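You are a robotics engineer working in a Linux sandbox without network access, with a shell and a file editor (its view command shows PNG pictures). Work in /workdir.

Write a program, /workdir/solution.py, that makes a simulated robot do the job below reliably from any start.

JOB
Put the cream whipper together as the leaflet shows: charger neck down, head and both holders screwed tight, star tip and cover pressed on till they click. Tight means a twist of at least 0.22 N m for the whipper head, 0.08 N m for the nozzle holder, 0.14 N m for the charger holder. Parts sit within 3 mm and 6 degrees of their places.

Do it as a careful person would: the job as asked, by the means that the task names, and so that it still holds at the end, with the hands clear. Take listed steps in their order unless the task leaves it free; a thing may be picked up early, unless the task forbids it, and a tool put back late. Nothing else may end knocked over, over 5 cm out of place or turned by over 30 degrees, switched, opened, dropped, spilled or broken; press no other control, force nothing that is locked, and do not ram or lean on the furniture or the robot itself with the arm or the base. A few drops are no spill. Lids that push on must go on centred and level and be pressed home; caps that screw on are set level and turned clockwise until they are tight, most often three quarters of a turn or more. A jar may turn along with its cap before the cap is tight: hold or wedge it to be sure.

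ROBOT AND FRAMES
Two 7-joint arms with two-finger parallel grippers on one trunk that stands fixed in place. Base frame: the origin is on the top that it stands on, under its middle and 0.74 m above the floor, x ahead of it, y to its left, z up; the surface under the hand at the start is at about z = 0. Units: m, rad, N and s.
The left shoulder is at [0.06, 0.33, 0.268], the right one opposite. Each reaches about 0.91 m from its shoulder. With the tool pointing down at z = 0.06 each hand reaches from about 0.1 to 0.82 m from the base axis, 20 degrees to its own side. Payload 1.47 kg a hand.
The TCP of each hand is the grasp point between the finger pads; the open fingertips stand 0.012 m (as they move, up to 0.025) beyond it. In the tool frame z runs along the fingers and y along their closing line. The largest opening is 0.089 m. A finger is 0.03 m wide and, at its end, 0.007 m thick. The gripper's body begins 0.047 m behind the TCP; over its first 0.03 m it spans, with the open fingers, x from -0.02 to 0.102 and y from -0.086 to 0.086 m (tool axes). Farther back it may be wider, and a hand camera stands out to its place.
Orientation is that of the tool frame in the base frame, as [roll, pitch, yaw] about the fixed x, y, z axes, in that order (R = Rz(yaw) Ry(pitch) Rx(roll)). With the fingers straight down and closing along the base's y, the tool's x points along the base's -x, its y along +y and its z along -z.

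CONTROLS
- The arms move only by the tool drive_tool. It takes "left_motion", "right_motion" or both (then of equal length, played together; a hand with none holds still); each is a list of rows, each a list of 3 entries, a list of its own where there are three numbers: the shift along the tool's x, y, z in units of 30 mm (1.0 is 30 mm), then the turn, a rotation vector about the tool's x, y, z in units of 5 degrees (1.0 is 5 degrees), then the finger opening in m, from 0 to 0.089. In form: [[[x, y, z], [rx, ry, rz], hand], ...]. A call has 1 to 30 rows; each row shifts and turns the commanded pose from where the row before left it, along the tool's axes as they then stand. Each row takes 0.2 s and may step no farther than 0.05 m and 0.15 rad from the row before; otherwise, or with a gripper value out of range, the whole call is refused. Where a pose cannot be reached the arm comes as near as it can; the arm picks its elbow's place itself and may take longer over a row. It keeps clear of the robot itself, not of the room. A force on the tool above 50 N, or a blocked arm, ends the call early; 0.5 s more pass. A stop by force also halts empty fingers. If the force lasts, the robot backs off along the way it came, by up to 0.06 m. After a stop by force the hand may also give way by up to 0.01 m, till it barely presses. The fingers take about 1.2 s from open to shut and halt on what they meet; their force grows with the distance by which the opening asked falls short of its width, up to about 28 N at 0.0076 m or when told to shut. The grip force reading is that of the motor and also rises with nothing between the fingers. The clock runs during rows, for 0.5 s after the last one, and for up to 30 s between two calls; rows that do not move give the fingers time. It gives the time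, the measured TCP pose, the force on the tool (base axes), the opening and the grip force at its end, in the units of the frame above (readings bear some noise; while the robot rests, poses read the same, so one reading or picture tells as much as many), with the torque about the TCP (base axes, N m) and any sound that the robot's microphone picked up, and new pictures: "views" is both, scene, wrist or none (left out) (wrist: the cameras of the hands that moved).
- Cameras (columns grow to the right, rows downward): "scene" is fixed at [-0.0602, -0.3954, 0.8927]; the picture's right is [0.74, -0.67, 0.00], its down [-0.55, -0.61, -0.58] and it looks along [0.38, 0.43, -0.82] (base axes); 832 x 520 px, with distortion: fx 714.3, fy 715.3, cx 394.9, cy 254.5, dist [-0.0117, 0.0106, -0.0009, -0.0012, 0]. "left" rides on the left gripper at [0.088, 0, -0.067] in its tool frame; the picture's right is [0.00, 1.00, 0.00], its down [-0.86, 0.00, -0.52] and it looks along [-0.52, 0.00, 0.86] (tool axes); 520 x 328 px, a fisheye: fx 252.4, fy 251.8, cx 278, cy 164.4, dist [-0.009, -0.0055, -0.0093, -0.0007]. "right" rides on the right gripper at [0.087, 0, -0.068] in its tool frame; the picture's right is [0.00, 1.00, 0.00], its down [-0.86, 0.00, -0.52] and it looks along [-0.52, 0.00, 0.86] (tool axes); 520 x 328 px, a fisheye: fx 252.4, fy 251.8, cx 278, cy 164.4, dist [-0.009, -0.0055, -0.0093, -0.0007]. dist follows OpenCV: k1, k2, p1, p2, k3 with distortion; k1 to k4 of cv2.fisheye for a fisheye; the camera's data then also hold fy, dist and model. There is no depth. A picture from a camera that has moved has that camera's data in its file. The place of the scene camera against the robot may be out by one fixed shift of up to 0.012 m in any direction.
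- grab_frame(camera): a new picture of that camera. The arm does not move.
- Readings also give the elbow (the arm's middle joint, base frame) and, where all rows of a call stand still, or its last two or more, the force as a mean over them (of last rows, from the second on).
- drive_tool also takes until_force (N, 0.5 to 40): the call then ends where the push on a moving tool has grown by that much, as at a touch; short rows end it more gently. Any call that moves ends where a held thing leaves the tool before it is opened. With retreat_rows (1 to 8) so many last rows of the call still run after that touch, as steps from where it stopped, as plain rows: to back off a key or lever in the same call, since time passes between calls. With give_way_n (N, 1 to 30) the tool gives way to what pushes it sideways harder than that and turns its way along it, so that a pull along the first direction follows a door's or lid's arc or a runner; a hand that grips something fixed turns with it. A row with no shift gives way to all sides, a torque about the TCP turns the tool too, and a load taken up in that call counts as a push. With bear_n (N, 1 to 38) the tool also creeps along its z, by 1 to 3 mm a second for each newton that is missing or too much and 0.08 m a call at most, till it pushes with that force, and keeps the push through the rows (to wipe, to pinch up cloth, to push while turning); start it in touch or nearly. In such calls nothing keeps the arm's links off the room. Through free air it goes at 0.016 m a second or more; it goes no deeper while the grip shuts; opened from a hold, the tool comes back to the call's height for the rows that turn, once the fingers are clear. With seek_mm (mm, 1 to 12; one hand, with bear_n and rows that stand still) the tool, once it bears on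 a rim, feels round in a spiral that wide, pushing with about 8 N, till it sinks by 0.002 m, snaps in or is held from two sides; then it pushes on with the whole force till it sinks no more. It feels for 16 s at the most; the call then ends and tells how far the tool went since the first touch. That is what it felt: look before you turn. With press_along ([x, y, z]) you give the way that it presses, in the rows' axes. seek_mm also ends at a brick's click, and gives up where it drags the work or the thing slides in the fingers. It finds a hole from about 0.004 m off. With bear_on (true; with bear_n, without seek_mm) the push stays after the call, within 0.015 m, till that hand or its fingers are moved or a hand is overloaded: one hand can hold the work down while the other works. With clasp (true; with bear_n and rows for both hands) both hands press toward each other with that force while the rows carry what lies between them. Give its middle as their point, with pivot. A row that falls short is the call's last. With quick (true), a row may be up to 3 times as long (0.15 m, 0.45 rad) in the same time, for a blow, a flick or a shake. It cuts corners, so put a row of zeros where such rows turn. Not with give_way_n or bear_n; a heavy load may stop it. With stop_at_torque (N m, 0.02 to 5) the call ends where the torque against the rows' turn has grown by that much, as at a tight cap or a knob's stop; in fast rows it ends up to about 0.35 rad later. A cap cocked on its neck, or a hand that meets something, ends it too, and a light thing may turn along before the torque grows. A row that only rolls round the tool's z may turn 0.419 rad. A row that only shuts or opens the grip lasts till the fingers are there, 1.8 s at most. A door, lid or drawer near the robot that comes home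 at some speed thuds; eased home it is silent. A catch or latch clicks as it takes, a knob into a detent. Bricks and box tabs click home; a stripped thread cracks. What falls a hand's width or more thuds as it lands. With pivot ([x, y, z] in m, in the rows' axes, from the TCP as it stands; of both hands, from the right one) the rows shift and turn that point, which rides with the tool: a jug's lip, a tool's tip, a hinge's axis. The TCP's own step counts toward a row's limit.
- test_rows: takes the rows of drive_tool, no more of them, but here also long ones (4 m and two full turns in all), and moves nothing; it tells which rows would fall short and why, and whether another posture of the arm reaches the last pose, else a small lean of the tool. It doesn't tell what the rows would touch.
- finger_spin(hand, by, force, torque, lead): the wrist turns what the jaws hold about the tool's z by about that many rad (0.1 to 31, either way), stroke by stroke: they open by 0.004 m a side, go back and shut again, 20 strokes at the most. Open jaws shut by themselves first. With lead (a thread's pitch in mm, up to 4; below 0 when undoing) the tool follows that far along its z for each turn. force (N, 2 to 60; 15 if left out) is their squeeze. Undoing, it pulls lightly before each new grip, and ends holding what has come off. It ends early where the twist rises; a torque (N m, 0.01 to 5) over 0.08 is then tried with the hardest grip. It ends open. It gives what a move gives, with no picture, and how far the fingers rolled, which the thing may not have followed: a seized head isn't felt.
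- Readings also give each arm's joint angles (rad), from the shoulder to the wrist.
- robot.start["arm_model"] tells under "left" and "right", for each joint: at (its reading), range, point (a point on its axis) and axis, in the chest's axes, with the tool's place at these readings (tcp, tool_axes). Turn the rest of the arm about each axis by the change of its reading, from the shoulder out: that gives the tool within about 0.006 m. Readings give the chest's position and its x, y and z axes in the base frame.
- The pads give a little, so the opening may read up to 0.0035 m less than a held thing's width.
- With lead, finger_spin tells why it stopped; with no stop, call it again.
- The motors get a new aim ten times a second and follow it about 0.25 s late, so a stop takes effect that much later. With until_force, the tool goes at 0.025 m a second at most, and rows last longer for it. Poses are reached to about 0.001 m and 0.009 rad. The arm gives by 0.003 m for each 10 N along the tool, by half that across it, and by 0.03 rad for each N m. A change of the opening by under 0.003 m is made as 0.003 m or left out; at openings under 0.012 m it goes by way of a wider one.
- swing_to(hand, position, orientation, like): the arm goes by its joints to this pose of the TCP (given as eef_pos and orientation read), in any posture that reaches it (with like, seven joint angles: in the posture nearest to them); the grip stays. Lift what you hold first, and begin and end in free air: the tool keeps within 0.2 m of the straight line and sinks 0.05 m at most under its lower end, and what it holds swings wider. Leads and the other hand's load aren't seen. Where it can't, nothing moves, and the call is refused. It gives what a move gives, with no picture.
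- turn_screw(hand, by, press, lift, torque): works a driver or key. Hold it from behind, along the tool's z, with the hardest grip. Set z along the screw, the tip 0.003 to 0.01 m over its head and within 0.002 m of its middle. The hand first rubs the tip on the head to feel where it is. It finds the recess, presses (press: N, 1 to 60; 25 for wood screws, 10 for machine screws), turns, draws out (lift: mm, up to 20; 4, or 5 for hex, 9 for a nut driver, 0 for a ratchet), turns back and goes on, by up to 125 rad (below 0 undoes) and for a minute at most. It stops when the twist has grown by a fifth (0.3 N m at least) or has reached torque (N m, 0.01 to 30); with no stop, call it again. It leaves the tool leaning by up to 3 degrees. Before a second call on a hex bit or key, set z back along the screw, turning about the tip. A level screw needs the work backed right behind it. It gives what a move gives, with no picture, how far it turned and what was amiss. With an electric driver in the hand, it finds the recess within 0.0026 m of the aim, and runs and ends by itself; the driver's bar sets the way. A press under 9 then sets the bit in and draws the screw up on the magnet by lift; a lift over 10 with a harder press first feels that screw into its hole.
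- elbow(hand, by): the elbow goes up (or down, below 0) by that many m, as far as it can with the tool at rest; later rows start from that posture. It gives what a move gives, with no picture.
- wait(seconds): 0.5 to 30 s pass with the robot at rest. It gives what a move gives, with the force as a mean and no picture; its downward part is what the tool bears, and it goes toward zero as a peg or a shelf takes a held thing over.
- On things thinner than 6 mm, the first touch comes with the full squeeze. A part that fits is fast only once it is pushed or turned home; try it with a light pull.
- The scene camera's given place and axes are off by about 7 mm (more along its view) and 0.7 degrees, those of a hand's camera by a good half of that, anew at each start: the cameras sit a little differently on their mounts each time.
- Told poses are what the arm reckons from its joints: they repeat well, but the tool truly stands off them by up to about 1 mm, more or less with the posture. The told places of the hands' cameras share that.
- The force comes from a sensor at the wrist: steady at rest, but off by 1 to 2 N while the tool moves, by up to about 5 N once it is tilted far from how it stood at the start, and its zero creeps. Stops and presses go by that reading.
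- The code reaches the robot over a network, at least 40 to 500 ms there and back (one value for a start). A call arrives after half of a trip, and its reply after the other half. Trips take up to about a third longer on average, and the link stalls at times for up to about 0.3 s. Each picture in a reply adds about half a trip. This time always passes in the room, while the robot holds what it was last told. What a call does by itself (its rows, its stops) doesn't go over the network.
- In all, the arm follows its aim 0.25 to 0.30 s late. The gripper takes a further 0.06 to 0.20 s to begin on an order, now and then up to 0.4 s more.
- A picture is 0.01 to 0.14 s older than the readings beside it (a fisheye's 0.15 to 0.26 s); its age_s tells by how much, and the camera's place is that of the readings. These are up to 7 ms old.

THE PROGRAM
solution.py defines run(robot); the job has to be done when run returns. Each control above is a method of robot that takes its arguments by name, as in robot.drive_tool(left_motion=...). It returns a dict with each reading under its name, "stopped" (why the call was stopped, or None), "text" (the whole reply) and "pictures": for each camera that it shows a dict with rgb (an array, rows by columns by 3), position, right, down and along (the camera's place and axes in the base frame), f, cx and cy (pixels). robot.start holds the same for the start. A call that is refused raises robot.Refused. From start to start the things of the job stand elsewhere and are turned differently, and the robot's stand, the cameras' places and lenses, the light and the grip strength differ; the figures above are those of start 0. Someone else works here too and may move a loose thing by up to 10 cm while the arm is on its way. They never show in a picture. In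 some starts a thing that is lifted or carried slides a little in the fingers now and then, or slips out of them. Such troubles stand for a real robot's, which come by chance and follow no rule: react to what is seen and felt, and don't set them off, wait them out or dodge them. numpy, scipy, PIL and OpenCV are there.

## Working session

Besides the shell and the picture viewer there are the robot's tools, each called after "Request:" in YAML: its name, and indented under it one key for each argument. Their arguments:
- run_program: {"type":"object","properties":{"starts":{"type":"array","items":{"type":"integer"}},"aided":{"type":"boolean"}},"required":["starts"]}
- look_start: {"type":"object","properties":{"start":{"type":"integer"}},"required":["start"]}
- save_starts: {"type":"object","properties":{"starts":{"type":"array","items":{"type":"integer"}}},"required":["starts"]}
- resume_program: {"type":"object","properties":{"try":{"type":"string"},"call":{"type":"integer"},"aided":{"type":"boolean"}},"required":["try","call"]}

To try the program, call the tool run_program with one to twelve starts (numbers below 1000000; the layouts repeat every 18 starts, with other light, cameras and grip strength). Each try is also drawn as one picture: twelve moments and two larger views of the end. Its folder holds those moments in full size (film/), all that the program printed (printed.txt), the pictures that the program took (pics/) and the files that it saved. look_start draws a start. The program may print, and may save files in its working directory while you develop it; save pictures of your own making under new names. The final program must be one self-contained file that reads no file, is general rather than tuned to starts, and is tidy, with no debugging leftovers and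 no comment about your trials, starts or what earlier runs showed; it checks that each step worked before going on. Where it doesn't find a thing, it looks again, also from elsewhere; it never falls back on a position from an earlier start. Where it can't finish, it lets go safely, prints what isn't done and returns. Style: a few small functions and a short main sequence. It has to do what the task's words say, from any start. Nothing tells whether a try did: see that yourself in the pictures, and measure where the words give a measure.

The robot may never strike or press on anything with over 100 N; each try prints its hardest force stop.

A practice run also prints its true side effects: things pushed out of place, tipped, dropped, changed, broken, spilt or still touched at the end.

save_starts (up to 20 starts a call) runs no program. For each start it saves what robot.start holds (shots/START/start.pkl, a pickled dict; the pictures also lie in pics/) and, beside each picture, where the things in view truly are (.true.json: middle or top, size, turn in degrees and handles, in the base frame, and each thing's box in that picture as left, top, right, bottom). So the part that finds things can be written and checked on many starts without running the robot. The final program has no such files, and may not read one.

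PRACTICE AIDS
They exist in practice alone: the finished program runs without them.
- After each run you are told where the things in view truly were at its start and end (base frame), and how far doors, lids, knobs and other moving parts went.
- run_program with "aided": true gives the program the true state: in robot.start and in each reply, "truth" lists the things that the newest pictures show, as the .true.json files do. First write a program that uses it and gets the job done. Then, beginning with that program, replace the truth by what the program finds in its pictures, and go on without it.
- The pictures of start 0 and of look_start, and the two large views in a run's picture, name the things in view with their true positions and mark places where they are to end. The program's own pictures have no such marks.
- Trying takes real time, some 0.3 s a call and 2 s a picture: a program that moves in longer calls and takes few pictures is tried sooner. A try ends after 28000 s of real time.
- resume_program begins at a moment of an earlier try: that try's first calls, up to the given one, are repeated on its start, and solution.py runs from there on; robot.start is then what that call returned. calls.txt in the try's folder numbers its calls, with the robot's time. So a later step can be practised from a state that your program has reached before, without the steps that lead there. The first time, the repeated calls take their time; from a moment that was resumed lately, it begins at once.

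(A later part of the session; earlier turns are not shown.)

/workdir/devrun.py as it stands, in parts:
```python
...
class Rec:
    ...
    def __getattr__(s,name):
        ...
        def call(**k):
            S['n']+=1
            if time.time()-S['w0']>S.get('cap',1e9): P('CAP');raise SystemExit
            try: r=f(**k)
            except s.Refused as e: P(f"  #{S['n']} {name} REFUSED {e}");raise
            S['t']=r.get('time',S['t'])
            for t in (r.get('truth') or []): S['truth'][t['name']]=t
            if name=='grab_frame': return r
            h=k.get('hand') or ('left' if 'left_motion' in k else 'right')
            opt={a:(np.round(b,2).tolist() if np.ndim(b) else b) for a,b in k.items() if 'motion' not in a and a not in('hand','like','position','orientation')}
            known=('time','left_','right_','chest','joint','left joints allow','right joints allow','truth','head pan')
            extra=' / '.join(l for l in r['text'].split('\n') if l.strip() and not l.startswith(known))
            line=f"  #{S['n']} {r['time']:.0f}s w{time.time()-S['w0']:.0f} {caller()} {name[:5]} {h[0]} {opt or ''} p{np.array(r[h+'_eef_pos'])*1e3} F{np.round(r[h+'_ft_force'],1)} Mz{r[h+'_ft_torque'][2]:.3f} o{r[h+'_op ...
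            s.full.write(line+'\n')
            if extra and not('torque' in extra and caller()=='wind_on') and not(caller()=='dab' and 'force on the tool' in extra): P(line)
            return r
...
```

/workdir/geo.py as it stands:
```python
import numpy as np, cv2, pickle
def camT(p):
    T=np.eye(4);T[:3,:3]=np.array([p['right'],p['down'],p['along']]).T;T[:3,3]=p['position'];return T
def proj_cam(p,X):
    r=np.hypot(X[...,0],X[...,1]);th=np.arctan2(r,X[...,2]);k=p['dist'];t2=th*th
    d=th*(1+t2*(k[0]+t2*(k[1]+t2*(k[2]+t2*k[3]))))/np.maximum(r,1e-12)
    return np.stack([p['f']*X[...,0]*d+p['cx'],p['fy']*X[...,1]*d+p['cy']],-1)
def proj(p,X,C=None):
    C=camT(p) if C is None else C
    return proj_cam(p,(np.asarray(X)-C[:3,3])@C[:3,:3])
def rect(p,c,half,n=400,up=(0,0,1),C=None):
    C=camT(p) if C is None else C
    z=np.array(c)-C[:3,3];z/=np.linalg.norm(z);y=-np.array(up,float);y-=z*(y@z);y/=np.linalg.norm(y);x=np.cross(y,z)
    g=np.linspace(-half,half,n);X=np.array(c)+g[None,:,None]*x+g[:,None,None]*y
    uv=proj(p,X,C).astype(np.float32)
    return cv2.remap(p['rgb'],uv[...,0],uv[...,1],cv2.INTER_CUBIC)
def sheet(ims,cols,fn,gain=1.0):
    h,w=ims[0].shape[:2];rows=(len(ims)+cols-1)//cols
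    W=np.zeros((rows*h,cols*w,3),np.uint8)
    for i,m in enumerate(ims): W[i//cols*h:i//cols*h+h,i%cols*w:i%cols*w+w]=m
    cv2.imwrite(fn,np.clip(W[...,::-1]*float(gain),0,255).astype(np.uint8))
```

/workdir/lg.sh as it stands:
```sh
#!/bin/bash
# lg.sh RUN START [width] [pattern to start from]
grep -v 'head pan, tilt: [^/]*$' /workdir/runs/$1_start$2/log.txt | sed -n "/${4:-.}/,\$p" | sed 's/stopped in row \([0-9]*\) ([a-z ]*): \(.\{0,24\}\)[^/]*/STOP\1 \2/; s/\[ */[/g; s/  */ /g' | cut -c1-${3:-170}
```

```bash
cd /workdir && cat src/f_handling.py
```

```text
# ---------------------------------------------------------------- taking parts and putting them down

def bands(name):
    """Where the jaws can close on a part: (opening, offset of their middle from its axis, from height, to height)."""
    if name == "sleeve":
        return np.array([(7.3, 26.2, 0, 45), (7.3, -26.2, 0, 45)]) * MM
    return [(a[0] + b[0], 0, a[1], b[1]) for a, b in PARTS[name].solids[0][0].sides if abs(a[0] - b[0]) < MM and b[1] - a[1] > 4 * MM]


@functools.cache
def holds(name):
    """Ways to hold a part: (cost, lean from its axis, width in mm, tool pose in its frame).

    The soft sleeve is pinched by its wall. The gasket creeps toward the fingertips, so it is taken deep.
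    The camera should be on the upper side, from where it also sees the place that the part goes to.
    """
    found = []
    for width, offset, low, high in bands(name):
        lean, aside, height = grid(rad(np.arange(-150, 151, 15)), np.arange(-9, 10, 3) * MM,
                                   np.arange(low - 9 * MM, high + 12 * MM, 2 * MM)).reshape(-1, 3).T
        tips = frame(np.c_[aside, 0 * aside + offset, height], turn(lean[:, None] * Y) @ DOWN)
        line = place(inv(tips), spread(low * Z, high * Z, MM))
        touch = (np.abs(line[..., 0]) < 13.5 * MM) & (-38 * MM < line[..., 2]) & (line[..., 2] < -0.4 * MM)
        length = touch.sum(1)
        off_middle = np.abs((line[..., 0] * touch).sum(1)) / np.maximum(length, 1)
        cost = (0.25 * np.abs(lean) + 0.8 * (1 - np.minimum(length / 17, 1)) + 8 * off_middle
                + 15 * np.abs(aside + 0.006 * np.sin(lean)) + (60 if name == "gasket" else -2) * height
                + 0.2 * np.maximum(-np.sin(lean), 0))
        tools = tips @ frame(-fingertip(width) * Z)
        found += [(cost[k], abs(lean[k]), width / MM, tools[k]) for k in np.flatnonzero(length >= min(7, touch.shape[1] - 1))]
    return found


def holds_to_fit(name):
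    """The holds by which a part goes onto the whipper. The gasket stays round when the fingers' corners pinch its wall."""
    if name == "gasket":
        return [(0, rad(30), 7, mm(2, side * 18.4, 2, turn(-rad(30) * Y) @ DOWN) @ frame([-0.015, 0, -fingertip(0.006)]) @ roll)
                for side in (1, -1) for roll in SPINS[::12]]
    return [hold for hold in holds(name) if (name != "head" or hold[1] == 0) and (name != "star tip" or hold[2] > 19)]


def end_holds(name):
    """Ways to hold a lying part from end to end, square to it or a little askew."""
    solid, found = PARTS[name].solids[0][0], []
    for tilt, skew in grid(rad([0, 8, -8]), rad([0, 12, -12, 24, -24])).reshape(-1, 2):
        axes = np.array([-Y, Z, -X]).T @ turn([tilt, 0, skew])
        low, high = np.percentile(solid.surface @ axes[:, 1], [0, 100]) + [-MM, MM]
        for aside, deep in grid(np.arange(-12, 13, 4) * MM, np.arange(2 * MM, solid.radius, 2 * MM)).reshape(-1, 2):
            middle = solid.height / 2 * Z @ axes
            tool = frame(axes @ [middle[0] + aside, (low + high) / 2, middle[2] + deep - fingertip(high - low)], axes)
            found.append((0.8 + 30 * (abs(aside) - deep) + 2 * abs(skew) + abs(tilt), np.pi / 2, (high - low) / MM - 2, tool))
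    return found


def room_for(tools, width, spare, things, within=0.012):
    """How much room the hand has at these poses, shut and opened by `spare` mm, and on its way up from them."""
    room = np.full(len(tools), within)
    for opening, lift in [(0, 0), (spare, 0), (spare, 0.015), (spare, 0.04), (spare, 0.075)]:
        free = room > 0
        if free.any():
            points = place(shifted(tools[free], lift * Z), gripper(round(width + opening)).surface[::2])
            room[free] = np.minimum(room[free], clearance(points, things, within))
    return room


def squared(part):
    """The pose of a turned part, turned about its axis so that its y is level."""
    return frame(part.pose[:3, 3], axes_from(part.axis, Z + 0.01 * X)) if len(part.solids) == 1 else part.pose


def grasps(cell, part, holds, goals):
    """Grasps with room both where the part is and at some of its goals: (cost, tool pose, width, opening, goals' tools)."""
    ground = [TABLE, *cell.furniture[:2]]
    near = [thing for thing in (*cell.room, *cell.things) if thing is not part and thing not in ground]
    tilt = np.arccos(np.clip(part.axis[2], -1, 1))
    ranked = [(cost + 0.5 * (lean - tilt) ** 2, *rest) for cost, lean, *rest in holds]
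    for cost, width, hold in sorted(ranked, key=lambda hold: hold[0]):
        tools = squared(part) @ SPINS @ hold
        tools = tools[(tools[:, 2, 2] < -0.4) & (np.abs(tools[:, 2, 1]) < 0.33)]
        tools = tools[clearance(place(tools, gripper(round(width)).surface[:230]), ground) > 0.8 * MM]
        tools = tools[clearance(place(tools, gripper(round(width + 3)).surface), [part]) > 0.9 * MM]
        if len(tools):
            at_goal = room_for(goals @ hold, width, 7, ground + near, 3 * MM)
            ends = (goals @ hold)[at_goal > max(MM, 0.7 * at_goal.max())]
            for spare, haste in [(16, 0), (8, 0.15)] * bool(len(ends)):
                low, room = room_for(tools, width, spare, ground, 3 * MM), room_for(tools, width, spare, near)
                costs = cost + haste + 40 * (0.012 - room) + 100 * (6 * MM - low - at_goal.max()) + 2 * np.abs(tools[:, 2, 1])
                yield cost, [(costs[k], tools[k], width, width + spare, ends)
                             for k in np.flatnonzero((low > 1.3 * MM) & (room > 2 * MM))]


def plan_grasp(cell, part, holds, goals):
    """The best (arm, tool pose, width, opening) to take the part and bring it to one of the goals, or None."""
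    things, options = [*cell.room, *cell.things], []
    for least, more in itertools.chain(grasps(cell, part, holds, goals), [(np.inf, [])]):
        options = sorted(options + more, key=lambda option: option[0])
        while options and (options[0][0] < least + 0.1 or len(options) > 150):
            batch, options = options[:16], options[16:]
            costs, tools = map(np.array, list(zip(*batch))[:2])
            strains = [np.maximum(*[arm.reach(shifted(tools, lift * Z), things)[1] for lift in (0, CRUISE)]) for arm in cell.arms]
            totals = costs + 0.15 * np.array(strains)
            for side, k in zip(*np.unravel_index(np.argsort(totals, None)[:6], totals.shape)):
                if np.isfinite(totals[side, k]) and cell.arms[side].reach(batch[k][4], things)[1].min() < 2.5:
                    return cell.arms[side], *batch[k][1:4]
    return None


def descend(arm, tool, what):
    stopped = arm.line(tool, until_force=5) and arm.line(tool, until_force=5)
    if norm((arm.pose - tool)[:3, 3]) > 3 * MM:
        arm.barred += [] if stopped else [arm.posture]
        raise Trouble(f"the hand did not get to the {what}")


def reach_for(arm, part, tool, opening):
    """Bring the open hand to the tool pose, with a last look at the part on the way."""
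    hold = inv(part.pose) @ tool
    arm.other.park()
    arm.rise()
    arm.grip(opening * MM)
    arm.go(arm.raised(tool)[None], within=3 * MM)
    over = place(part.pose, part.surface)[:, 2].max() + 0.012 - place(tool, gripper(round(opening)).surface)[:, 2].min()
    arm.line(shifted(tool, over * Z))
    sight(arm.cell, [arm.look()], part)
    arm.line(shifted(part.pose @ hold, over * Z))
    descend(arm, part.pose @ hold, part.name)
    return hold


def pick(part, arm, tool, width, opening):
    hold = reach_for(arm, part, tool, opening)
    if part.name == "gasket":
        arm.line(shifted(arm.pose, -3 * MM * Z), step=MM, until_force=2)
    arm.grip(0)
    if not arm.holding or not -7 < arm.reading("opening") / MM - width < 4:
        arm.grip(opening * MM)
        raise Trouble(f"the fingers did not close well on the {part.name}")
    arm.load, arm.grasped = arm.cell.parts.pop(part.name).at(inv(hold)), inv(hold)
    arm.line(shifted(arm.pose, 0.012 * Z), step=0.004)
    arm.rise()
    return arm


def release(arm):
    part, arm.load = arm.carried[0], None
    arm.grip(arm.reading("opening") + 8 * MM)
    arm.cell.parts[part.name] = part
    arm.rise()


def free_spots(cell, part):
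    """Level places with room all round, the handiest first."""
    scene, spots = cell.scene(part.name), grid(np.arange(0.2, 0.47, 0.015), np.arange(-0.42, 0.43, 0.015), [0]).reshape(-1, 1, 3)
    disc = np.vstack([Lathe.ring(radius, 0, 0.01) for radius in np.arange(0.002, 0.07, 0.009)])
    floors = scene.ground(spots + disc * (part.size + 0.012) / 0.065)
    spots = (spots + floors[:, :1, None] * Z)[np.ptp(floors, axis=1) == 0]
    others = [*cell.room[1:], scene.leaflet, *scene.others]
    room = np.min([thing.gap(spots[:, 0] + 0.02 * Z, 0.1) for thing in others], 0)
    free = clearance(spots + disc * 0.8 + 3 * MM * Z, scene.boards, MM) > 0
    costs = norm(spots[:, 0] - part.centre * [1, 1, 0], axis=1) + 3 * (0.1 - room) + 0.1 * ~free
    return spots[np.argsort(costs), 0][room[np.argsort(costs)] > part.size + 0.015]


def put_down(arm):
    """Set the load down on a free spot, as far as the hold allows standing if it is squat and lying if it is slim."""
    cell, part, width = arm.cell, arm.carried[0], arm.reading("opening") / MM
    ways = np.array([way.pose @ spin for way in lies(part) for spin in SPINS])
    ways = ways[((ways @ inv(arm.load.pose))[:, 2, 2] < -0.4) & (np.abs((ways @ inv(arm.load.pose))[:, 2, 1]) < 0.33)]
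    unsafe = 2 * np.abs(ways[:, 2, 2] - (part.name in SQUAT))
    for spot in free_spots(cell, part)[:40:8]:
        tools = shifted(ways, spot) @ inv(arm.load.pose)
        low, high = [room_for(shifted(tools, lift * MM * Z), width, 8, [*cell.room, *cell.things], 3 * MM) > MM for lift in (2, 10)]
        with contextlib.suppress(Trouble):
            tool = tools[arm.go(shifted(tools, CRUISE * Z), np.where(high, unsafe + tools[:, 2, 2] + 3 * ~low, np.inf), 5 * MM)]
            arm.line(shifted(tool, 0.025 * Z))
            arm.line(shifted(tool, -3 * MM * Z), step=2 * MM, until_force=3)
            return release(arm)
    raise Trouble(f"there is no place to put the {part.name} down")


def shift_aside(cell, part):
    """Move a part that lies badly to a free spot, if possible by a hold that lets it be turned to a safer way of resting."""
    spots, rising = frame(free_spots(cell, part)[:1] + 3 * MM * Z), round(part.axis[2])
    for wanted in dict.fromkeys([rising + (rising < (part.name in SQUAT)), rising]):
        way = min(lies(part), key=lambda way: abs(way.axis[2] - wanted))
        goals = np.vstack([spots @ SPINS @ way.pose @ roll for roll in SPINS[::12]])
        if plan := plan_grasp(cell, part, holds(part.name) + end_holds(part.name), goals):
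            return put_down(pick(part, *plan))
    raise Trouble(f"the {part.name} cannot be grasped where it lies")


def touch_lightly(arm, width):
    """Close the fingers a little farther each time, till they just touch."""
    for short in np.arange(0.6, 4, 0.5):
        arm.grip((width + 4.2) * MM)
        arm.grip((width - short) * MM)
        if arm.reading("gripper_force") > 0.7:
            return


def unpeg(cell, gasket):
    """Lift the gasket off its peg from outside, so lightly that it stays round, and carry it low to a free spot."""
    plan = plan_grasp(cell, gasket, holds("gasket"), shifted(gasket.pose, 0.05 * Z) @ SPINS)
    if not plan:
        raise Trouble("the gasket cannot be grasped where it lies")
    arm, tool, width, opening = plan
    lifted, others = shifted(tool, 0.024 * Z), [thing for thing in (*cell.room, *cell.things) if thing is not gasket]
    points = place(lifted, gripper(round(opening)).surface[::2])
    for spot in free_spots(cell, gasket):
        way = (spot - gasket.centre) * [1, 1, 0]
        end = shifted(lifted, way + (spot[2] + MM - points[:, 2].min()) * Z)
        if (norm(way) > 0.06 and clearance(points + spread(0 * Z, way, 0.01)[:, None], others).min() > 5 * MM
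                and room_for(end[None], width, 16, others[1:])[0] > 0.5 * MM and arm.reach(end[None], others)[1][0] < 3):
            reach_for(arm, gasket, tool, opening)
            touch_lightly(arm, width)
            arm.line(shifted(arm.pose, 0.024 * Z), step=0.004)
            arm.line(shifted(lifted, way), step=0.008)
            arm.line(end, step=0.004, until_force=5)
            arm.grip(opening * MM)
            gasket.pose = frame(spot)
            return arm.rise()
    raise Trouble("there is no place to put the gasket down")


def fetch(cell, name, goals):
    """Take a part so that it can go to one of the goals, shifting it first if it lies badly. Returns the arm that has it."""
    for _ in cell.attempts(6):
        locate(cell, name)
        part = cell.parts[name]
        if plan := plan_grasp(cell, part, holds_to_fit(name), goals):
            return pick(part, *plan)
        (unpeg if name == "gasket" else shift_aside)(cell, part)
    raise Trouble(f"the {name} cannot be taken the right way")
```

```bash
cd /workdir && cat src/g_steps.py
```

```text
# ---------------------------------------------------------------- the steps

# In the whipper's frame, in mm: the part's axis, the height where it is let go and that of its seat.
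# Then the twist that makes it tight, whether it clicks home, and the opening of the fingers that press it.
Step = collections.namedtuple("Step", "name x rest seat twist clicks opening", defaults=(0, False, 0))
STEPS = [Step("sleeve", 0, 88, 11.7, opening=53.5),
         Step("measuring tube", 0, 82.6, 82.6),
         Step("gasket", 0, 132, 120, opening=36),
         Step("head", 0, 113, 107, twist=0.22),
         Step("piston", NOZZLE_PORT, 140, 140),
         Step("nozzle holder", NOZZLE_PORT, 160, 154, twist=0.08),
         Step("charger", CHARGER_PORT, 140, 140),
         Step("charger holder", CHARGER_PORT, 153, 147, twist=0.14),
         Step("star tip", NOZZLE_PORT, 190.4, 184, clicks=True),
         Step("cover", NOZZLE_PORT, 197.5, 196, clicks=True)]
FREE_THREAD = rad(870)


def proud(cell, step):
    """By how many mm the part stands above its seat."""
    return cell.seats[step.name][2, 3] / MM - step.seat


def inspect(cell, step, views):
    """See whether the part sits on the whipper, and how high. If it is askew it counts as loose, if unseen as lost."""
    believed = cell.parts.get(step.name)
    cell.mount(step.name, None)
    whipper, slack = cell.whipper, FREE * [0.2, 0.2, 0.3, 0.15, 0.15, 0.3]
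    poses = [mm(step.x, 0, z) for z in np.arange(step.seat, step.rest + 9, 4)]
    poses += [mm(step.x, 0, step.rest + 2, turn(0.17 * side)) for side in (X, Y, -X, -Y) if step.name not in SQUAT]
    starts = [PARTS[step.name].at(whipper.pose @ pose) for pose in poses] + [believed] * bool(believed)
    part = best_of([(fit(views, {part: slack}, cell.things, reaches=(5, 3, 2))[0] + part.axis[2], part) for part in starts])[1]
    score = fit(views, {part: slack, whipper: LEVEL * 0.2}, cell.furniture, reaches=(3, 2), drift=0.3 * MM)[0]
    if step.name == "head" and score > SEEN:
        cell.face(part.pose)
    x, y, z = (inv(whipper.pose) @ part.pose)[:3, 3] / MM
    if score > SEEN - 0.08 and np.hypot(x - step.x, y) < 4 and z < step.rest + 5 and part.axis[2] > np.cos(rad(18 if step.twist else 12)):
        cell.mount(step.name, mm(step.x, 0, z))
    else:
        note(cell, step.name, score, part)


def check(cell, step, views):
    inspect(cell, step, views)
    if step.name not in cell.seats:
        raise Trouble(f"the {step.name} does not sit right")


def register(arm, views):
    """Set the other hand's picture right by this hand's fingers, which it shows, and find the whipper in both pictures."""
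    side, fingers = views[1], Thing("fingers", arm.hand.solids[:8:4], arm.pose)
    fit([side], {fingers: 0 * FREE}, [*arm.carried, arm.cell.whipper], reaches=(8, 4, 2), drift=2 * MM)
    ray = unit(arm.carried[0].centre - side.eye)
    side.offset -= ray * (side.offset @ ray)
    sight(arm.cell, views, arm.cell.whipper, arm.carried)


def gauge(arm, views):
    """Set right how far the whipper is from the other hand's camera, which only this hand's picture tells."""
    def fitted(along):
        shift, pair = along * MM * unit((whipper.centre - views[1].eye) * [1, 1, 0]), [copy.copy(view) for view in views]
        thing, pair[1].offset = whipper.at(shifted(whipper.pose, shift)), views[1].offset + shift
        fit(pair, {thing: NUDGE}, arm.carried, reaches=(3, 2), drift=[0.1 * MM, 0.5 * MM])
        own, side = [(matches([view], thing, arm.carried) - 0.2).sum() for view in pair]
        return own + 0.5 * side - 0.05 * along ** 2, thing.pose, pair[1].offset

    whipper = arm.cell.whipper
    _, whipper.pose, views[1].offset = best_of(map(fitted, range(-6, 7, 2)))


def find_in_hand(arm, views):
    """The load where the pictures show it. It counts as sitting the way it was grasped, unless it has clearly slid or turned."""
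    def fitted(part, slack):
        fit(views, {part: slack}, arm.cell.things, reaches=(4, 2), axes=axes)
        return (matches(views, part, arm.cell.things) - 0.2).sum(), part

    axes, grip = axes_from(Z, arm.pose[:3, 1]), place(arm.pose, 0.015 * Z[None])[0]
    firm, slid = FREE * ([[0.3, 0.3, 0.3, 0.15, 0.1, 0.3]] * 2 if arm.load.name in SQUAT else
                         [[0.05, 0.07, 0.1, 0.005, 0.005, 0], [0.05, 0.2, 0.2, 0.15, 0.005, 0]])
    grasped, closing = fitted(arm.load.at(arm.pose @ arm.grasped), firm), axes[:, 0]
    best = best_of([grasped, fitted(arm.carried[0], slid)])
    for _ in range(4):
        part = best[1]
        slides = [*np.outer([3, 6, 10], [*part.axis * MM, 0, 0, 0]), *np.outer([0.1, 0.2, 0.35], [0, 0, 0, *closing]),
                  *np.outer([3, 6], [*np.cross(closing, part.axis) * MM, 0, 0, 0])]
        other = best_of([fitted(part.at(twisted(part.pose, sign * slide, grip)), slid) for slide in slides for sign in (1, -1)])
        if other[0] < 1.05 * best[0] + 1:
            break
        best = other
    part = best[1] if best[0] > 1.2 * grasped[0] + 4 else grasped[1]
    loose = {part: firm, arm.cell.whipper: NUDGE}
    if min(fit(views, loose, arm.cell.furniture, reaches=(3, 2), drift=[0.3 * MM, 0.5 * MM], axes=axes)) < SEEN - 0.12:
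        raise Trouble(f"the {arm.load.name} is not made out over the whipper")
    return part


def line_up(arm, step, height):
    """Bring the load upright over its place, with its lower end at that height. Returns by how much the other camera is off."""
    cell, offset = arm.cell, 0
    for tries in range(6):
        views = [arm.look(), arm.other.look(offset)]
        if not arm.holding:
            raise Trouble(f"the {step.name} slipped out of the fingers")
        if not tries:
            register(arm, views)
        gauge(arm, views)
        part, offset = find_in_hand(arm, views), views[1].offset
        arm.load = part.at(inv(arm.pose) @ part.pose)
        error = (cell.whipper.pose @ mm(step.x, 0, height))[:3, 3] - part.pose[:3, 3]
        if norm(error[:2]) < (0.5 + 0.15 * tries) * MM and abs(error[2]) < 3 * MM and part.axis[2] > np.cos(rad(1 + 0.4 * tries)):
            return offset
        goal = twisted(arm.pose, np.r_[error, np.cross(part.axis, Z)], part.pose[:3, 3])
        if clearance(place(goal, arm.hand.surface), arm.obstacles()) < MM:
            break
        arm.line(goal)
    raise Trouble(f"the {step.name} cannot be lined up")


def lower(arm, step):
    """Lower the load into its place, dabbing round about if it may have landed on a rim. Returns whether it went down."""
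    def above():
        return (arm.carried[0].pose[2, 3] - arm.cell.whipper.pose[2, 3]) / MM - step.rest

    def dab(aside):
        if depths:
            arm.line(shifted(arm.pose, max(max(depths) + 1.5 - above(), 2.5) * MM * Z))
            arm.line(shifted(start, aside * MM + (arm.pose - start)[2, 3] * Z))
        for _ in range(2):
            arm.line(shifted(arm.pose, -(above() + 2) * MM * Z), step=1.5 * MM, until_force=3)
            if above() < 4.5:
                break
        return above()

    start, depths = arm.pose, []
    asides = [0 * Z, *1.4 * heading(rad([0, 180, 90, 270])), *2.6 * heading(rad([45, 225, 135, 315, 0, 180, 90, 270]))]
    for aside in asides:
        depths.append(dab(aside))
        if min(depths) < (1.3 if step.name in ("nozzle holder", "star tip") else 4.5) or min(depths) < min(max(depths) - 1.5, 4.5):
            break
    return min(depths) < 4.5 and (depths[-1] < min(depths) + 0.7 or dab(asides[np.argmin(depths)]) < 4.5)


def push(arm, most, enough):
    """Push straight down, giving way to side forces, till `enough` says so or the force is the most allowed; then ease off."""
    free = arm.reading("ft_force")
    for _ in range(60):
        force = arm.reading("ft_force") - free
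        if force[2] > most or enough(force[2]):
            break
        arm.drive([((force * [0.1, 0.1, 0] - 1.5 * Z) * MM @ arm.pose[:3, :3], 0 * Z)])
    if ease := int(max(force[2], 0) / 2.8):
        arm.drive([(2 * MM * Z @ arm.pose[:3, :3], 0 * Z)] * ease)


def awkwardness(cell):
    """For each heading of the head, how hard it is for the arm near the star tip to come at the nozzle from its free side."""
    arm = min(cell.arms, key=lambda arm: norm(arm.points[0] - cell.parts.get("star tip", cell.whipper).centre))
    tools = cell.whipper.pose @ SPINS @ mm(NOZZLE_PORT, 0, 200, turn(-rad(70) * Y) @ DOWN)
    strain = np.min([arm.reach(tools @ roll, [*cell.room, *cell.things])[1] for roll in SPINS[::12]], 0)
    return ndimage.uniform_filter1d(np.minimum(strain, 5), 5, mode="wrap")


def put_on(cell, step):
    """Fetch the part, line it up over its place, lower it and let go."""
    if step.name in cell.seats:
        return
    costs = awkwardness(cell) if step.name == "head" else 0
    arm = next((arm for arm in cell.arms if arm.load), None) or fetch(cell, step.name, cell.whipper.pose @ mm(step.x, 0, step.rest) @ SPINS)
    below = norm(cell.whipper.surface[:, :2] - [step.x * MM, 0], axis=1) < arm.load.solids[0][0].radius + 4 * MM
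    hover = cell.whipper.surface[below, 2].max() / MM + 7
    tools = cell.whipper.pose @ mm(step.x, 0, step.rest) @ SPINS @ inv(arm.load.pose)
    room = room_for(tools, arm.reading("opening") / MM, 7, cell.things, 3 * MM)
    costs += np.where(room >= room.max() - MM, 0.3 * arm.reach(tools, [*cell.room, *cell.things])[1], np.inf)
    arm.other.park()
    arm.go(shifted(tools, (hover + 15 - step.rest) * MM * Z), costs, 3 * MM)
    watch(arm, (cell.whipper.pose @ mm(step.x, 0, hover))[:3, 3])
    for _ in range(2):
        offset = line_up(arm, step, hover)
        if lower(arm, step):
            break
        arm.line(shifted(arm.pose, ((hover + 5) * MM - arm.carried[0].pose[2, 3]) * Z), step=0.008)
    else:
        raise Trouble(f"the {step.name} does not go down into its place")
    if step.name == "head":
        cell.face(arm.carried[0].pose)
    if step.clicks:
        push(arm, 15, lambda force: cell.clicked)
    release(arm)
    check(cell, step, [arm.look(), arm.other.look(offset)])


def roomy(arm, tools):
    """Which of the tool poses leave the fingers as much room about the whipper as any."""
    room = room_for(tools, arm.opening / MM, 0, [arm.cell.whipper, arm.other.hand], 7 * MM)
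    return room >= room.max() - 0.5 * MM


def come_over(arm, step, height, opening):
    """Bring the hand, pointing down, over the part. Returns the tool pose with the fingertips at that height on the part."""
    cell, holds = arm.cell, SPINS @ frame((height + fingertip(opening)) * Z, DOWN)
    tools = cell.piece(step.name).pose @ holds
    arm.rise()
    arm.grip(opening)
    above = shifted(tools, (cell.whipper.surface[:, 2].max() + 0.012 - cell.seats[step.name][2, 3] - height) * Z)
    costs = np.abs(arm.roll(arm.reach(above, arm.obstacles())[0]) + WRIST - np.pi / 2)
    chosen = arm.go(above, np.where(roomy(arm, tools), costs, np.inf), 4 * MM)
    sight(cell, [arm.look()], cell.whipper)
    return cell.piece(step.name).pose @ holds[chosen]


def press_home(cell, step):
    """Press the part down with the fingertips if it has not gone home by itself."""
    if proud(cell, step) < 2.5 and (cell.clicked or not step.clicks):
        return
    cell.park()
    arm, top = cell.nearest_arm(cell.whipper.centre), PARTS[step.name].solids[0][0].height
    descend(arm, come_over(arm, step, top + 4 * MM, step.opening * MM), step.name)
    home = cell.whipper.pose[2, 3] + (step.seat + 1.5) * MM + top + fingertip(step.opening * MM)
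    push(arm, 37, lambda force: cell.clicked if step.clicks else force > 14 and arm.pose[2, 3] < home)
    arm.rise()
    check(cell, step, look_round(cell, cell.piece(step.name)))
    if proud(cell, step) > 2.5 or step.clicks and not cell.clicked:
        raise Trouble(f"the {step.name} has not gone home")


@contextlib.contextmanager
def bottle_held(cell):
    """One hand holds the bottle from the side, between sleeve and shoulder. Gives the other arm."""
    holds = mm(0, 0, 82, turn(rad(np.arange(0, 360, 5))[:, None] * Z) @ turn(rad(90.5) * Y) @ DOWN) @ frame(-0.015 * Z)
    things, back = [*cell.room, *cell.things], frame(-0.06 * Z)
    tools = cell.whipper.pose @ holds
    room = np.min([clearance(place(tools @ frame(-way * Z), gripper(70).surface), things) for way in (0, 0.03, 0.06)], 0)
    above, costs = frame(cell.whipper.pose[:3, 3] + 0.17 * Z, DOWN)[None], []
    for arm in cell.arms:
        worker = arm.other.body(arm.other.reach(above, things)[0][0])
        postures, strains = zip(*[arm.reach(goals, things) for goals in (tools, tools @ back)])
        crowding = 30 * (0.18 - clearance(arm.links(postures[1])[:, :9], [worker], 0.18))
        costs.append(np.where(room > 5 * MM, np.max(strains, 0) + crowding, np.inf))
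    side = np.min(costs, 1).argmin()
    arm = cell.arms[side]
    cell.park()
    arm.grip(0.07)
    hold = holds[arm.go(tools @ back, costs[side], 4 * MM)]
    sight(cell, [arm.look()], cell.whipper)
    tool = cell.whipper.pose @ hold
    try:
        arm.line(tool @ back)
        descend(arm, tool, "bottle")
        arm.grip(0.044)
        if not arm.holding:
            raise Trouble("the fingers did not close on the bottle")
        yield arm.other
    finally:
        arm.grip(0.07)
        arm.line(tool @ back)


def rolls(angle, most):
    """Rows that turn the tool about its axis."""
    count = int(abs(angle) / most) + 1
    return [(0 * Z, angle / count * Z)] * count


def creep(arm, tight, zero):
    """Turn on in small steps while the twist stays up. Returns whether it has got well beyond `tight`."""
    twists = []
    while arm.roll(arm.posture) < WRIST + 0.3 and len(twists) < 25 and (len(twists) < 5 or np.mean(twists[-3:]) > 0.075):
        arm.drive([(0 * Z, rad(1) * Z)] * 2)
        twists.append(arm.reading("ft_torque")[2] - zero)
        if len(twists) > 1 and np.mean(twists[-3:]) > tight * (1.7 if len(twists) < 16 else 1.35):
            return True
    return False


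def wind_on(arm, tight, zero):
    """Turn the grip clockwise as far as the wrist goes, briskly only while the thread's end is far. Returns whether it is tight."""
    cell = arm.cell
    for _ in range(6):
        way = WRIST - arm.roll(arm.posture)
        if way < 0.2:
            break
        brisk = cell.free_thread > 0.4
        way = min(way, cell.free_thread if brisk else 2.5)
        cell.free_thread -= way
        if (arm.drive(rolls(way, 0.4 if brisk else rad(5)), bear_n=3, stop_at_torque=0.1 + 0.05 * brisk)
                or arm.reading("ft_torque")[2] - zero > 0.09):
            cell.free_thread = 0
            if creep(arm, tight, zero):
                return True
    return False


def stroke(arm, step):
    """Grip the part, turn it on and let go. Returns whether it is tight."""
    cell, zero, before, opening = arm.cell, arm.reading("ft_torque")[2], arm.pose, arm.opening
    try:
        arm.grip(0)
        if not arm.holding:
            raise Trouble(f"the {step.name} is not between the fingers")
        return wind_on(arm, step.twist, zero)
    finally:
        part = arm.pose @ inv(before) @ cell.piece(step.name).pose
        cell.mount(step.name, mm(step.x, 0, max((part[2, 3] - cell.whipper.pose[2, 3]) / MM, step.seat)))
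        if step.name == "head":
            cell.face(part)
        arm.grip(opening)


def wind_back(arm, step):
    """Turn the open hand back as far as there is room for the fingers, lifting them over the head's lever."""
    angles = np.arange(-WRIST - arm.roll(arm.posture), 0.2, rad(10))
    tools = arm.pose @ frame(axes=turn(angles[:, None] * Z))
    chosen, lift = roomy(arm, tools).argmax(), [(-0.028 * Z, 0 * Z), (0 * Z, 0 * Z)] * (step.name == "head")
    arm.drive(lift + rolls(angles[chosen], 0.4))
    if lift:
        descend(arm, tools[chosen], step.name)


def screw_tight(cell, step):
    """Screw the part down, stroke by stroke, while the other hand holds the bottle. A first grip sets it upright."""
    width, _, _, top = bands(step.name)[0]
    with bottle_held(cell) as arm:
        descend(arm, come_over(arm, step, top - 0.01, width + 0.018), step.name)
        arm.grip(0)
        arm.grip(width + 0.018)
        for _ in range(8):
            wind_back(arm, step)
            if tight := stroke(arm, step):
                break
        arm.rise()
    cell.park()
    check(cell, step, look_round(cell, cell.piece(step.name)))
    if not tight or proud(cell, step) > 2.5:
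        raise Trouble(f"the {step.name} is not screwed home")


def take_stock(cell, step, tries):
    """After trouble: get the hands clear, and see where the whipper is and whether the part is on it."""
    for arm in cell.arms:
        if not arm.holding:
            arm.load = None
        arm.rise()
    cell.park()
    views = locate(cell, "bottle")
    if loaded := [arm for arm in cell.arms if arm.load]:
        if tries % 2 == 0:
            put_down(loaded[0])
    elif step.name not in cell.parts or cell.parts[step.name].pose[2, 3] > 0.08:
        inspect(cell, step, views)


def fit_part(cell, step):
    """Do one step of the leaflet, trying again if it goes wrong."""
    cell.clicked, cell.free_thread = False, FREE_THREAD
    for tries in cell.attempts(6):
        try:
            if tries:
                take_stock(cell, step, tries)
            put_on(cell, step)
            (screw_tight if step.twist else press_home)(cell, step)
            return cell.mount(step.name, mm(step.x, 0, step.seat))
        except Trouble as trouble:
            print(f"Trouble with the {step.name}: {trouble}.")
    raise Trouble(f"the {step.name} could not be fitted")


def get_bearings(cell):
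    """Find the furniture and the parts, and have a close look at the bottle."""
    for tries in range(3):
        with contextlib.suppress(Trouble):
            survey(cell, again=tries > 0)
            return locate(cell, "bottle")
    raise Trouble("the work place is not made out")


def clear_hands(cell):
    for arm in cell.arms:
        with contextlib.suppress(Trouble):
            if arm.load and arm.holding:
                put_down(arm)
    for arm in [*sorted(cell.arms, key=lambda arm: -arm.pose[2, 3])] * 2:
        with contextlib.suppress(Trouble):
            arm.park()


def run(robot):
    cell, left_to_do = Cell(robot), list(STEPS)
    try:
        get_bearings(cell)
        while left_to_do:
            fit_part(cell, left_to_do[0])
            left_to_do.pop(0)
        print("The whipper is put together.")
    except Trouble as trouble:
        print(f"Stopped, since {trouble}. Not fitted: {', '.join(step.name for step in left_to_do)}.")
    clear_hands(cell)
```

```bash
cd /workdir && sed -i "s/known=('time',/known=('stops so far','time',/" devrun.py && ./lg.sh 047 4 220 | grep -v 'stops so far' | head -60; echo; ./lg.sh 047 9 220 '=== cover' | head -60
```

```text
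 note sleeve 0.59 at[222.7 181.8 32.7] err[0.7 0.8 0.7] tilt0/0
 note gasket 0.59 at[321.4 280.9 19.8] err[1.4 0.9 -2.2] tilt1/0
 note charger 0.64 at[248.1 -216.9 41.7] err[-0.9 0.1 -0.3] tilt1/0
 note star tip 0.51 at[235.2 -118.8 17.3] err[-0.8 1.2 0.3] tilt99/99
 note charger holder 0.71 at[321.9 -131.9 24.4] err[-1.1 0.1 0.4] tilt89/90
 note bottle 0.51 at[213.2 53.8 60.2] err[0.2 0.8 1.2] tilt0/0
 note piston 0.43 at[404.5 -65.2 19. ] err[-0.5 -0.2 0. ] tilt1/0
 note head 0.44 at[319.1 111.2 33.3] err[1.1 1.2 0.3] tilt17/17
 note measuring tube 0.53 at[78.6 225. 19.3] err[0.6 2. 0.3] tilt82/82
 note cover 0.55 at[129.6 -107.3 19.8] err[-1.4 0.7 0.8] tilt90/90
 note nozzle holder 0.34 at[349.8 -229.4 20.2] err[-2.2 -0.4 -0.8] tilt86/90
 #54 survey cpu42
 note bottle 0.64 at[213.5 53.2 60.4] err[0.5 0.2 1.4] tilt0/0
 #67 review bottle cpu0
=== sleeve #67 t122 wall331
 note sleeve 0.64 at[222.9 181. 32.3] err[0.9 0. 0.3] tilt0/0
 #78 review sleeve cpu0
 plan sleeve right lean0 z33 w7+16 cpu2
 #86 sight sleeve 0.67 d[-2.8 -0.2 0. ] err[-1.9 -0.2 0.3] tilt0/0
 #91 picked sleeve o7.2
 #99 find_in_hand sleeve 0.77 d[-0.5 0.1 0.1] err[-1.9 -0.6 0.3] tilt0/0 | bottle 0.50 d[-0.4 -0.2 0. ] err[-1.6 0. 0. ] tilt0/0 rel[0.7 -1.5 139.8] tilt0.3
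 #104 find_in_hand sleeve 0.74 d[0. 0. 0.1] err[-1.8 0.1 0.3] tilt0/0 | bottle 0.47 d[0.1 -0.1 0. ] err[-2. 0.1 0. ] tilt0/0 rel[0.3 0.1 124.8] tilt0.4
 #105 lower True z85.5 F[-0.3 0.2 -0.4]
 #111 inspect sleeve 0.71 d[-0.1 -0.2 -0.6] err[-1.8 -0.2 -1.1] tilt0/0 | bottle 0.61 d[-0.1 -0.2 0. ] err[-2.1 -0.1 0. ] tilt0/0 rel[0.4 -0.1 10.4] tilt0.3
 #111 > press_home
=== measuring tube #111 t192 wall476
 note measuring tube 0.61 at[78.4 223.4 19.2] err[0.4 0.4 0.2] tilt83/82
 #124 review measuring tube cpu0
 plan measuring tube right lean45 z50 w29+16 cpu4
 route1 right cpu2 n0 reach_for
 route4 right cpu22 n0 reach_for
 #128 TROUBLE the right arm finds no free way <run>fit_part>put_on>fetch>pick>reach_for>go>
Trouble with the measuring tube: the right arm finds no free way.
 #128 > take_stock
 note bottle 0.63 at[213.9 52.9 59.9] err[0.9 -0.1 0.9] tilt0/0
 #140 review bottle cpu2
 note measuring tube 0.61 at[78.5 223.6 18.9] err[0.5 0.6 -0.1] tilt83/82
 #150 review measuring tube cpu0
 plan measuring tube right lean45 z50 w29+16 cpu5
 route1 right cpu2 n0 reach_for
 route4 right cpu21 n4 reach_for
 #157 swing_to REFUSED it found no way there; nothing moved
 #157 TROUBLE the right arm refused: it found no way there; nothing moved <run>fit_part>put_on>fetch>pick>reach_for>go>swing>call>
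Trouble with the measuring tube: the right arm refused: it found no way there; nothing moved.
 #157 > take_stock
 note bottle 0.61 at[213.9 53. 59.9] err[0.9 0. 0.9] tilt0/0
 #171 review bottle cpu2
 note measuring tube 0.60 at[78.5 223.5 19.1] err[0.5 0.5 0.1] tilt82/82
 #181 review measuring tube cpu0
 plan measuring tube right lean45 z50 w29+16 cpu6
 route1 right cpu3 n0 reach_for
 route4 right cpu14 n4 reach_for
 #187 swing_to REFUSED it found no way there; nothing moved
 #187 TROUBLE the right arm refused: it found no way there; nothing moved <run>fit_part>put_on>fetch>pick>reach_for>go>swing>call>
Trouble with the measuring tube: the right arm refused: it found no way there; nothing moved.
 #187 > take_stock
 note bottle 0.61 at[214. 53. 59.8] err[1. -0. 0.8] tilt0/0
 #201 review bottle cpu2
 note measuring tube 0.60 at[78.4 223.4 19. ] err[0.4 0.4 -0. ] tilt83/82
 #211 review measuring tube cpu0

=== cover #921 t1383 wall3550
 note cover 0.57 at[130.7 -189.4 19.6] err[0.7 -1.4 0.6] tilt90/89
 #936 review cover cpu0
 plan cover left lean90 z17 w20+16 cpu3
 #942 swing_to REFUSED it found no way there; nothing moved
 #942 TROUBLE the left arm refused: it found no way there; nothing moved <run>fit_part>put_on>fetch>pick>reach_for>go>swing>call>
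Trouble with the cover: the left arm refused: it found no way there; nothing moved.
 #942 > take_stock
 note bottle 0.54 at[209.3 53. 111.3] err[-0. 1.4 1.3] tilt0/0
 #958 review bottle cpu12
 note cover 0.57 at[130.7 -189.2 19.8] err[0.7 -1.2 0.8] tilt91/89
 #975 review cover cpu0
 plan cover left lean105 z19 w20+16 cpu3
 #980 swing_to REFUSED it found no way there; nothing moved
 #980 TROUBLE the left arm refused: it found no way there; nothing moved <run>fit_part>put_on>fetch>pick>reach_for>go>swing>call>
Trouble with the cover: the left arm refused: it found no way there; nothing moved.
 #980 > take_stock
 note bottle 0.54 at[209.2 52.9 111.3] err[-0.1 1.3 1.3] tilt0/0
 #995 review bottle cpu12
 note cover 0.57 at[130.7 -189.4 19.9] err[0.7 -1.4 0.9] tilt90/89
 #1012 review cover cpu0
 plan cover left lean105 z19 w20+16 cpu3
 #1017 swing_to REFUSED it found no way there; nothing moved
 #1017 TROUBLE the left arm refused: it found no way there; nothing moved <run>fit_part>put_on>fetch>pick>reach_for>go>swing>call>
Trouble with the cover: the left arm refused: it found no way there; nothing moved.
 #1017 > take_stock
 note bottle 0.54 at[209.2 52.9 111.4] err[-0. 1.3 1.5] tilt0/0
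 #1032 review bottle cpu11
 note cover 0.59 at[130.7 -189.2 19.8] err[0.7 -1.2 0.8] tilt91/89
 #1048 review cover cpu0
 plan cover left lean105 z19 w20+16 cpu3
 #1054 swing_to REFUSED it found no way there; nothing moved
 #1054 TROUBLE the left arm refused: it found no way there; nothing moved <run>fit_part>put_on>fetch>pick>reach_for>go>swing>call>
Trouble with the cover: the left arm refused: it found no way there; nothing moved.
 #1054 > take_stock
 note bottle 0.54 at[209.3 52.9 111.3] err[0.1 1.4 1.3] tilt0/0
 #1070 review bottle cpu11
 note cover 0.58 at[130.7 -189.3 19.6] err[0.7 -1.3 0.6] tilt90/89
 #1086 review cover cpu0
 plan cover left lean90 z17 w20+16 cpu4
 #1093 swing_to REFUSED it found no way there; nothing moved
 #1093 TROUBLE the left arm refused: it found no way there; nothing moved <run>fit_part>put_on>fetch>pick>reach_for>go>swing>call>
Trouble with the cover: the left arm refused: it found no way there; nothing moved.
 #1093 > take_stock
 note bottle 0.54 at[209.3 52.8 111.3] err[0.1 1.2 1.4] tilt0/0
 #1110 review bottle cpu11
 note cover 0.57 at[130.6 -189.3 19.7] err[0.6 -1.3 0.7] tilt91/89
 #1127 review cover cpu0
 plan cover right lean120 z29 w20+16 cpu6
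 #1138 picked cover o20.0
 #1138 TROUBLE the right arm finds no free way <run>fit_part>put_on>go>
Trouble with the cover: the right arm finds no free way.
 #1138 TROUBLE the cover could not be fitted <run>fit_part>
Stopped, since the cover could not be fitted. Not fitted: cover.
 #1138 > put_down
 #1141 1783s w4058 put_down drive r {'until_force': 3} p[195.9 -190.1 41.4] F[0.2 0.3 1.9] Mz0.000 o20.0 g28 j7 -2.54 STOP12 the force on the tool ch
END #1145 t1790 wall4065 cpu234 rss300
```

```bash
cd /workdir && grep -h REFUSED runs/04*/log.txt | sed 's/#[0-9]*//' | cut -c1-260 | sort | uniq -c | sort -rn | head; cat src/c_vision.py
```

```text
     21    swing_to REFUSED it found no way there; nothing moved


# ---------------------------------------------------------------- pictures

def told_pose(picture):
    axes = np.array([picture[key] for key in ("right", "down", "along")]).T
    return frame(picture["position"], Rotation.from_matrix(axes).as_matrix())


class Camera:
    """A hand camera: its place on the tool as told, and by how much that turns out to be off."""

    def __init__(self, picture, tool):
        self.told, self.error, self.tint = inv(tool) @ told_pose(picture), HERE, np.zeros(3)

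    @property
    def mount(self):
        return self.told @ self.error


class View:
    """One picture of a hand camera."""

    def __init__(self, picture, camera, hand, other_hand, offset=0):
        self.lens, self.camera, self.hand, self.other_hand = picture, camera, hand, other_hand
        self.told, self.offset = told_pose(picture), np.zeros(3) + offset
        rgb = cv2.GaussianBlur(picture["rgb"].astype(np.float32), (0, 0), 0.7)
        tone = rgb @ np.float32([[0.5, 1.4, 0.6], [0.5, -1.4, 0.6], [0.3, 0, -1.2]])
        level = cv2.GaussianBlur(rgb.mean(2), (0, 0), 5)[..., None] + 20
        self.slopes = [cv2.Sobel(tone, -1, 1 - k, k, scale=1 / 8) / level for k in (0, 1)]
        self.hues = np.log(rgb + 6) @ np.float32([[1, 0, 1 / 3], [-1, -1, 1 / 3], [0, 1, 1 / 3]])

    @property
    def pose(self):
        return shifted(self.told @ self.camera.error, self.offset)

    @property
    def eye(self):
        return self.pose[:3, 3]

    def pixel(self, points):
        """Where the points show; far outside the picture if they are out of the lens's circle."""
        pose, lens = self.pose, self.lens
        local = (points - pose[:3, 3]) @ pose[:3, :3]
        aside = np.hypot(local[..., 0], local[..., 1])
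        angle = np.arctan2(aside, local[..., 2])
        scale = angle * np.polyval([*lens["dist"][::-1], 1], angle ** 2) / np.maximum(aside, 1e-9)
        pixels = local[..., :2] * scale[..., None] * [lens["f"], lens["fy"]] + [lens["cx"], lens["cy"]]
        return np.where(angle[..., None] < 1.03, pixels, -99)

    def clear(self):
        """The pixels that the camera's own hand does not cover."""
        mask = np.zeros(self.hues.shape[:2], np.uint8)
        for box, at in self.hand.solids[:8]:
            pixels = self.pixel(place(self.hand.pose @ at, box.surface))
            pixels = pixels[pixels[:, 0] > -99]
            if len(pixels) > 2:
                cv2.fillConvexPoly(mask, cv2.convexHull(pixels.round().astype(np.int32)), 1)
        mask[0] = mask[-16:] = mask[:, [0, -1]] = 1
        return cv2.distanceTransform(1 - mask, cv2.DIST_L2, 3)

    @staticmethod
    def sample(image, pixels):
        flat = pixels.reshape(-1, 2).astype(np.float32)
        rows = np.resize(flat, (len(flat) // 1024 + 1, 1024, 2))
        values = cv2.remap(image, rows, None, cv2.INTER_LINEAR).reshape(-1, *image.shape[2:])
        return values[:len(flat)].reshape(pixels.shape[:-1] + image.shape[2:])

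    def shows(self, points, margin=3):
        return self.sample(self.clear, self.pixel(points)) > margin

    def likeness(self, colour):
        """For each pixel, from 0 to 1, how well it goes with the colour."""
        mean, leeway = np.float32(colour)
        return np.exp(-0.5 * (((self.hues - np.float32(self.camera.tint) - mean) / leeway) ** 2).sum(2))

    def uncovered(self, things):
        """1 for the pixels that show none of the things, and 0 for the others."""
        mask = np.ones(self.hues.shape[:2], np.float32)
        for solid, at in [(solid, thing.pose @ at) for thing in things for solid, at in thing.solids]:
            pixels = self.pixel(place(at, solid.surface))
            pixels = pixels[pixels[:, 0] > -99]
            if len(pixels) > 2:
                cv2.fillConvexPoly(mask, cv2.convexHull(pixels.round().astype(np.int32)), 0)
        return mask

    def hidden(self, points, things):
        """Which of the points lie behind one of the things, or behind the other hand."""
        towards, hidden = unit(self.eye - points), np.zeros(len(points), bool)
        for thing in (*things, self.other_hand):
            along = ((thing.centre - points) * towards).sum(1)
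            near = (norm(points + along[:, None] * towards - thing.centre, axis=1) < thing.size) & ~hidden
            if near.any():
                steps = np.linspace(0, 1, 40) ** 1.6
                first = np.maximum(along[near] - thing.size, 0.7 * MM)
                last = np.clip(along[near] + thing.size, 0.7 * MM, norm(self.eye - points[near], axis=1) - 0.02)
                path = (first[:, None] + (last - first)[:, None] * steps)[..., None] * towards[near, None]
                hidden[near] = thing.gap(points[near, None] + path, 0).min(1) < -0.15 * MM
        return hidden


class Edges:
    """The edges that a view shows across a thing's expected contour, up to `reach` pixels from it."""

    def __init__(self, view, thing, others, reach, margin=3):
        self.view, self.thing = view, thing
        points, tangents = thing.contour(view.eye)
        keep = view.shows(points, margin)
        keep[keep] = ~view.hidden(points[keep], [thing, *others])
        self.points, tangents = points[keep], tangents[keep]
        self.pixels = view.pixel(self.points)
        rate = (view.pixel(self.points[:, None] + 1e-5 * np.eye(3)) - self.pixels[:, None]) / 1e-5
        along = unit(np.einsum("nk,nkp->np", tangents, rate))
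        self.across = along @ [[0, 1], [-1, 0]]
        self.rate = np.einsum("nkp,np->nk", rate, self.across)
        steps = np.arange(-reach - 1, reach + 1.1, 0.5)
        spots = (self.pixels[:, None, None] + steps[:, None, None] * self.across[:, None, None]
                 + np.array([[-1.2], [0], [1.2]]) * along[:, None, None])
        slope = np.stack([view.sample(image, spots).mean(2) for image in view.slopes], -1)
        strength = norm(np.einsum("nscp,np->nsc", slope, self.across), axis=-1)
        aslant = norm(np.einsum("nscp,np->nsc", slope, along), axis=-1)
        before, here, after = strength[:, :-2], strength[:, 1:-1], strength[:, 2:]
        peak = (here > before) & (here >= after)
        self.offsets = steps[1:-1] + peak * 0.25 * (after - before) / np.maximum(2 * here - before - after, 1e-9)
        clean = np.maximum(here - 1.5 * aslant[:, 1:-1], 0) ** 2
        self.weights = peak * clean / (clean + 0.035 ** 2)

    def nearest(self, expected, width):
        """For each point, where its edge lies and how far that can be trusted."""
        share = self.weights * np.exp(-0.5 * ((self.offsets - expected[:, None]) / width) ** 2)
        total = share.sum(1)
        return (share * self.offsets).sum(1) / np.maximum(total, 1e-9), total / (total + 0.3)

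    def match(self):
        return (self.weights * np.exp(-0.5 * (self.offsets / 0.8) ** 2)).max(1, initial=0)


FREE = np.array([0.01, 0.01, 0.01, 0.3, 0.3, 0.3])
LEVEL = np.array([0.01, 0.01, 0, 0, 0, 0.3])
NUDGE = np.array([0.003, 0.003, 0, 0, 0, 0.045])


def fit(views, loose, others=(), reaches=(6, 3, 2), mounts=0, drift=0, axes=np.eye(3)):
    """Move the things in `loose` (thing: how far it may shift and turn in `axes`) till their contours lie on the pictures' edges.

    With `mounts` the cameras may also move on their tools, and with `drift` each picture's place may shift by that much.
    Returns how well each thing matches, from 0 to 1.
    """
    things, cameras = list(loose), list(dict.fromkeys(view.camera for view in views))
    slack = np.concatenate([*loose.values(), np.tile(mounts * np.array([4 * MM] * 3 + [0.01] * 3), len(cameras)),
                            np.outer(np.zeros(len(views)) + drift, [1, 1, 1, 0, 0, 0]).ravel()])
    moved = np.zeros(len(slack))
    for reach in reaches:
        found = [Edges(view, thing, [other for other in (*things, *others) if other is not thing], reach, reach + 1)
                 for thing in things for view in views]
        blocks = []
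        for edges in found:
            block = np.zeros((len(edges.points), len(slack) // 6, 6))
            pose, rate = edges.view.pose, edges.rate
            block[:, things.index(edges.thing)] = np.c_[rate @ axes, np.cross(edges.points - edges.thing.centre, rate) @ axes]
            block[:, len(things) + cameras.index(edges.view.camera)] = -np.c_[
                rate @ pose[:3, :3], np.cross(edges.points - pose[:3, 3], rate) @ pose[:3, :3]]
            block[:, len(things) + len(cameras) + views.index(edges.view), :3] = -rate
            blocks.append(block.reshape(-1, len(slack))[:, slack > 0] * slack[slack > 0])
        rates, step = np.vstack(blocks), np.zeros((slack > 0).sum())
        for width in np.geomspace(reach * 0.6, max(0.6, reach * 0.2), 8):
            seen, trust = map(np.concatenate, zip(*[e.nearest(b @ step, width) for e, b in zip(found, blocks)]))
            weighed = rates.T * trust / (3 * width ** 2)
            step = np.linalg.solve(weighed @ rates + np.eye(len(step)), weighed @ seen - moved[slack > 0])
        change = np.zeros(len(slack))
        change[slack > 0] = step
        moved += change
        twists = iter((change * slack).reshape(-1, 6))
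        for thing, twist in zip(things, twists):
            thing.pose = twisted(thing.pose, np.r_[axes @ twist[:3], axes @ twist[3:]], thing.centre)
        for camera, twist in zip(cameras, twists):
            camera.error = camera.error @ frame(twist[:3], turn(twist[3:]))
        for view, twist in zip(views, twists):
            view.offset = view.offset + twist[:3]
    return [match(views, thing, [other for other in (*things, *others) if other is not thing]) for thing in things]


def matches(views, thing, others):
    return np.concatenate([Edges(view, thing, others, 2).match() for view in views])


def match(views, thing, others=()):
    values = matches(views, thing, others)
    return values.sum() / (len(values) + 10)
```

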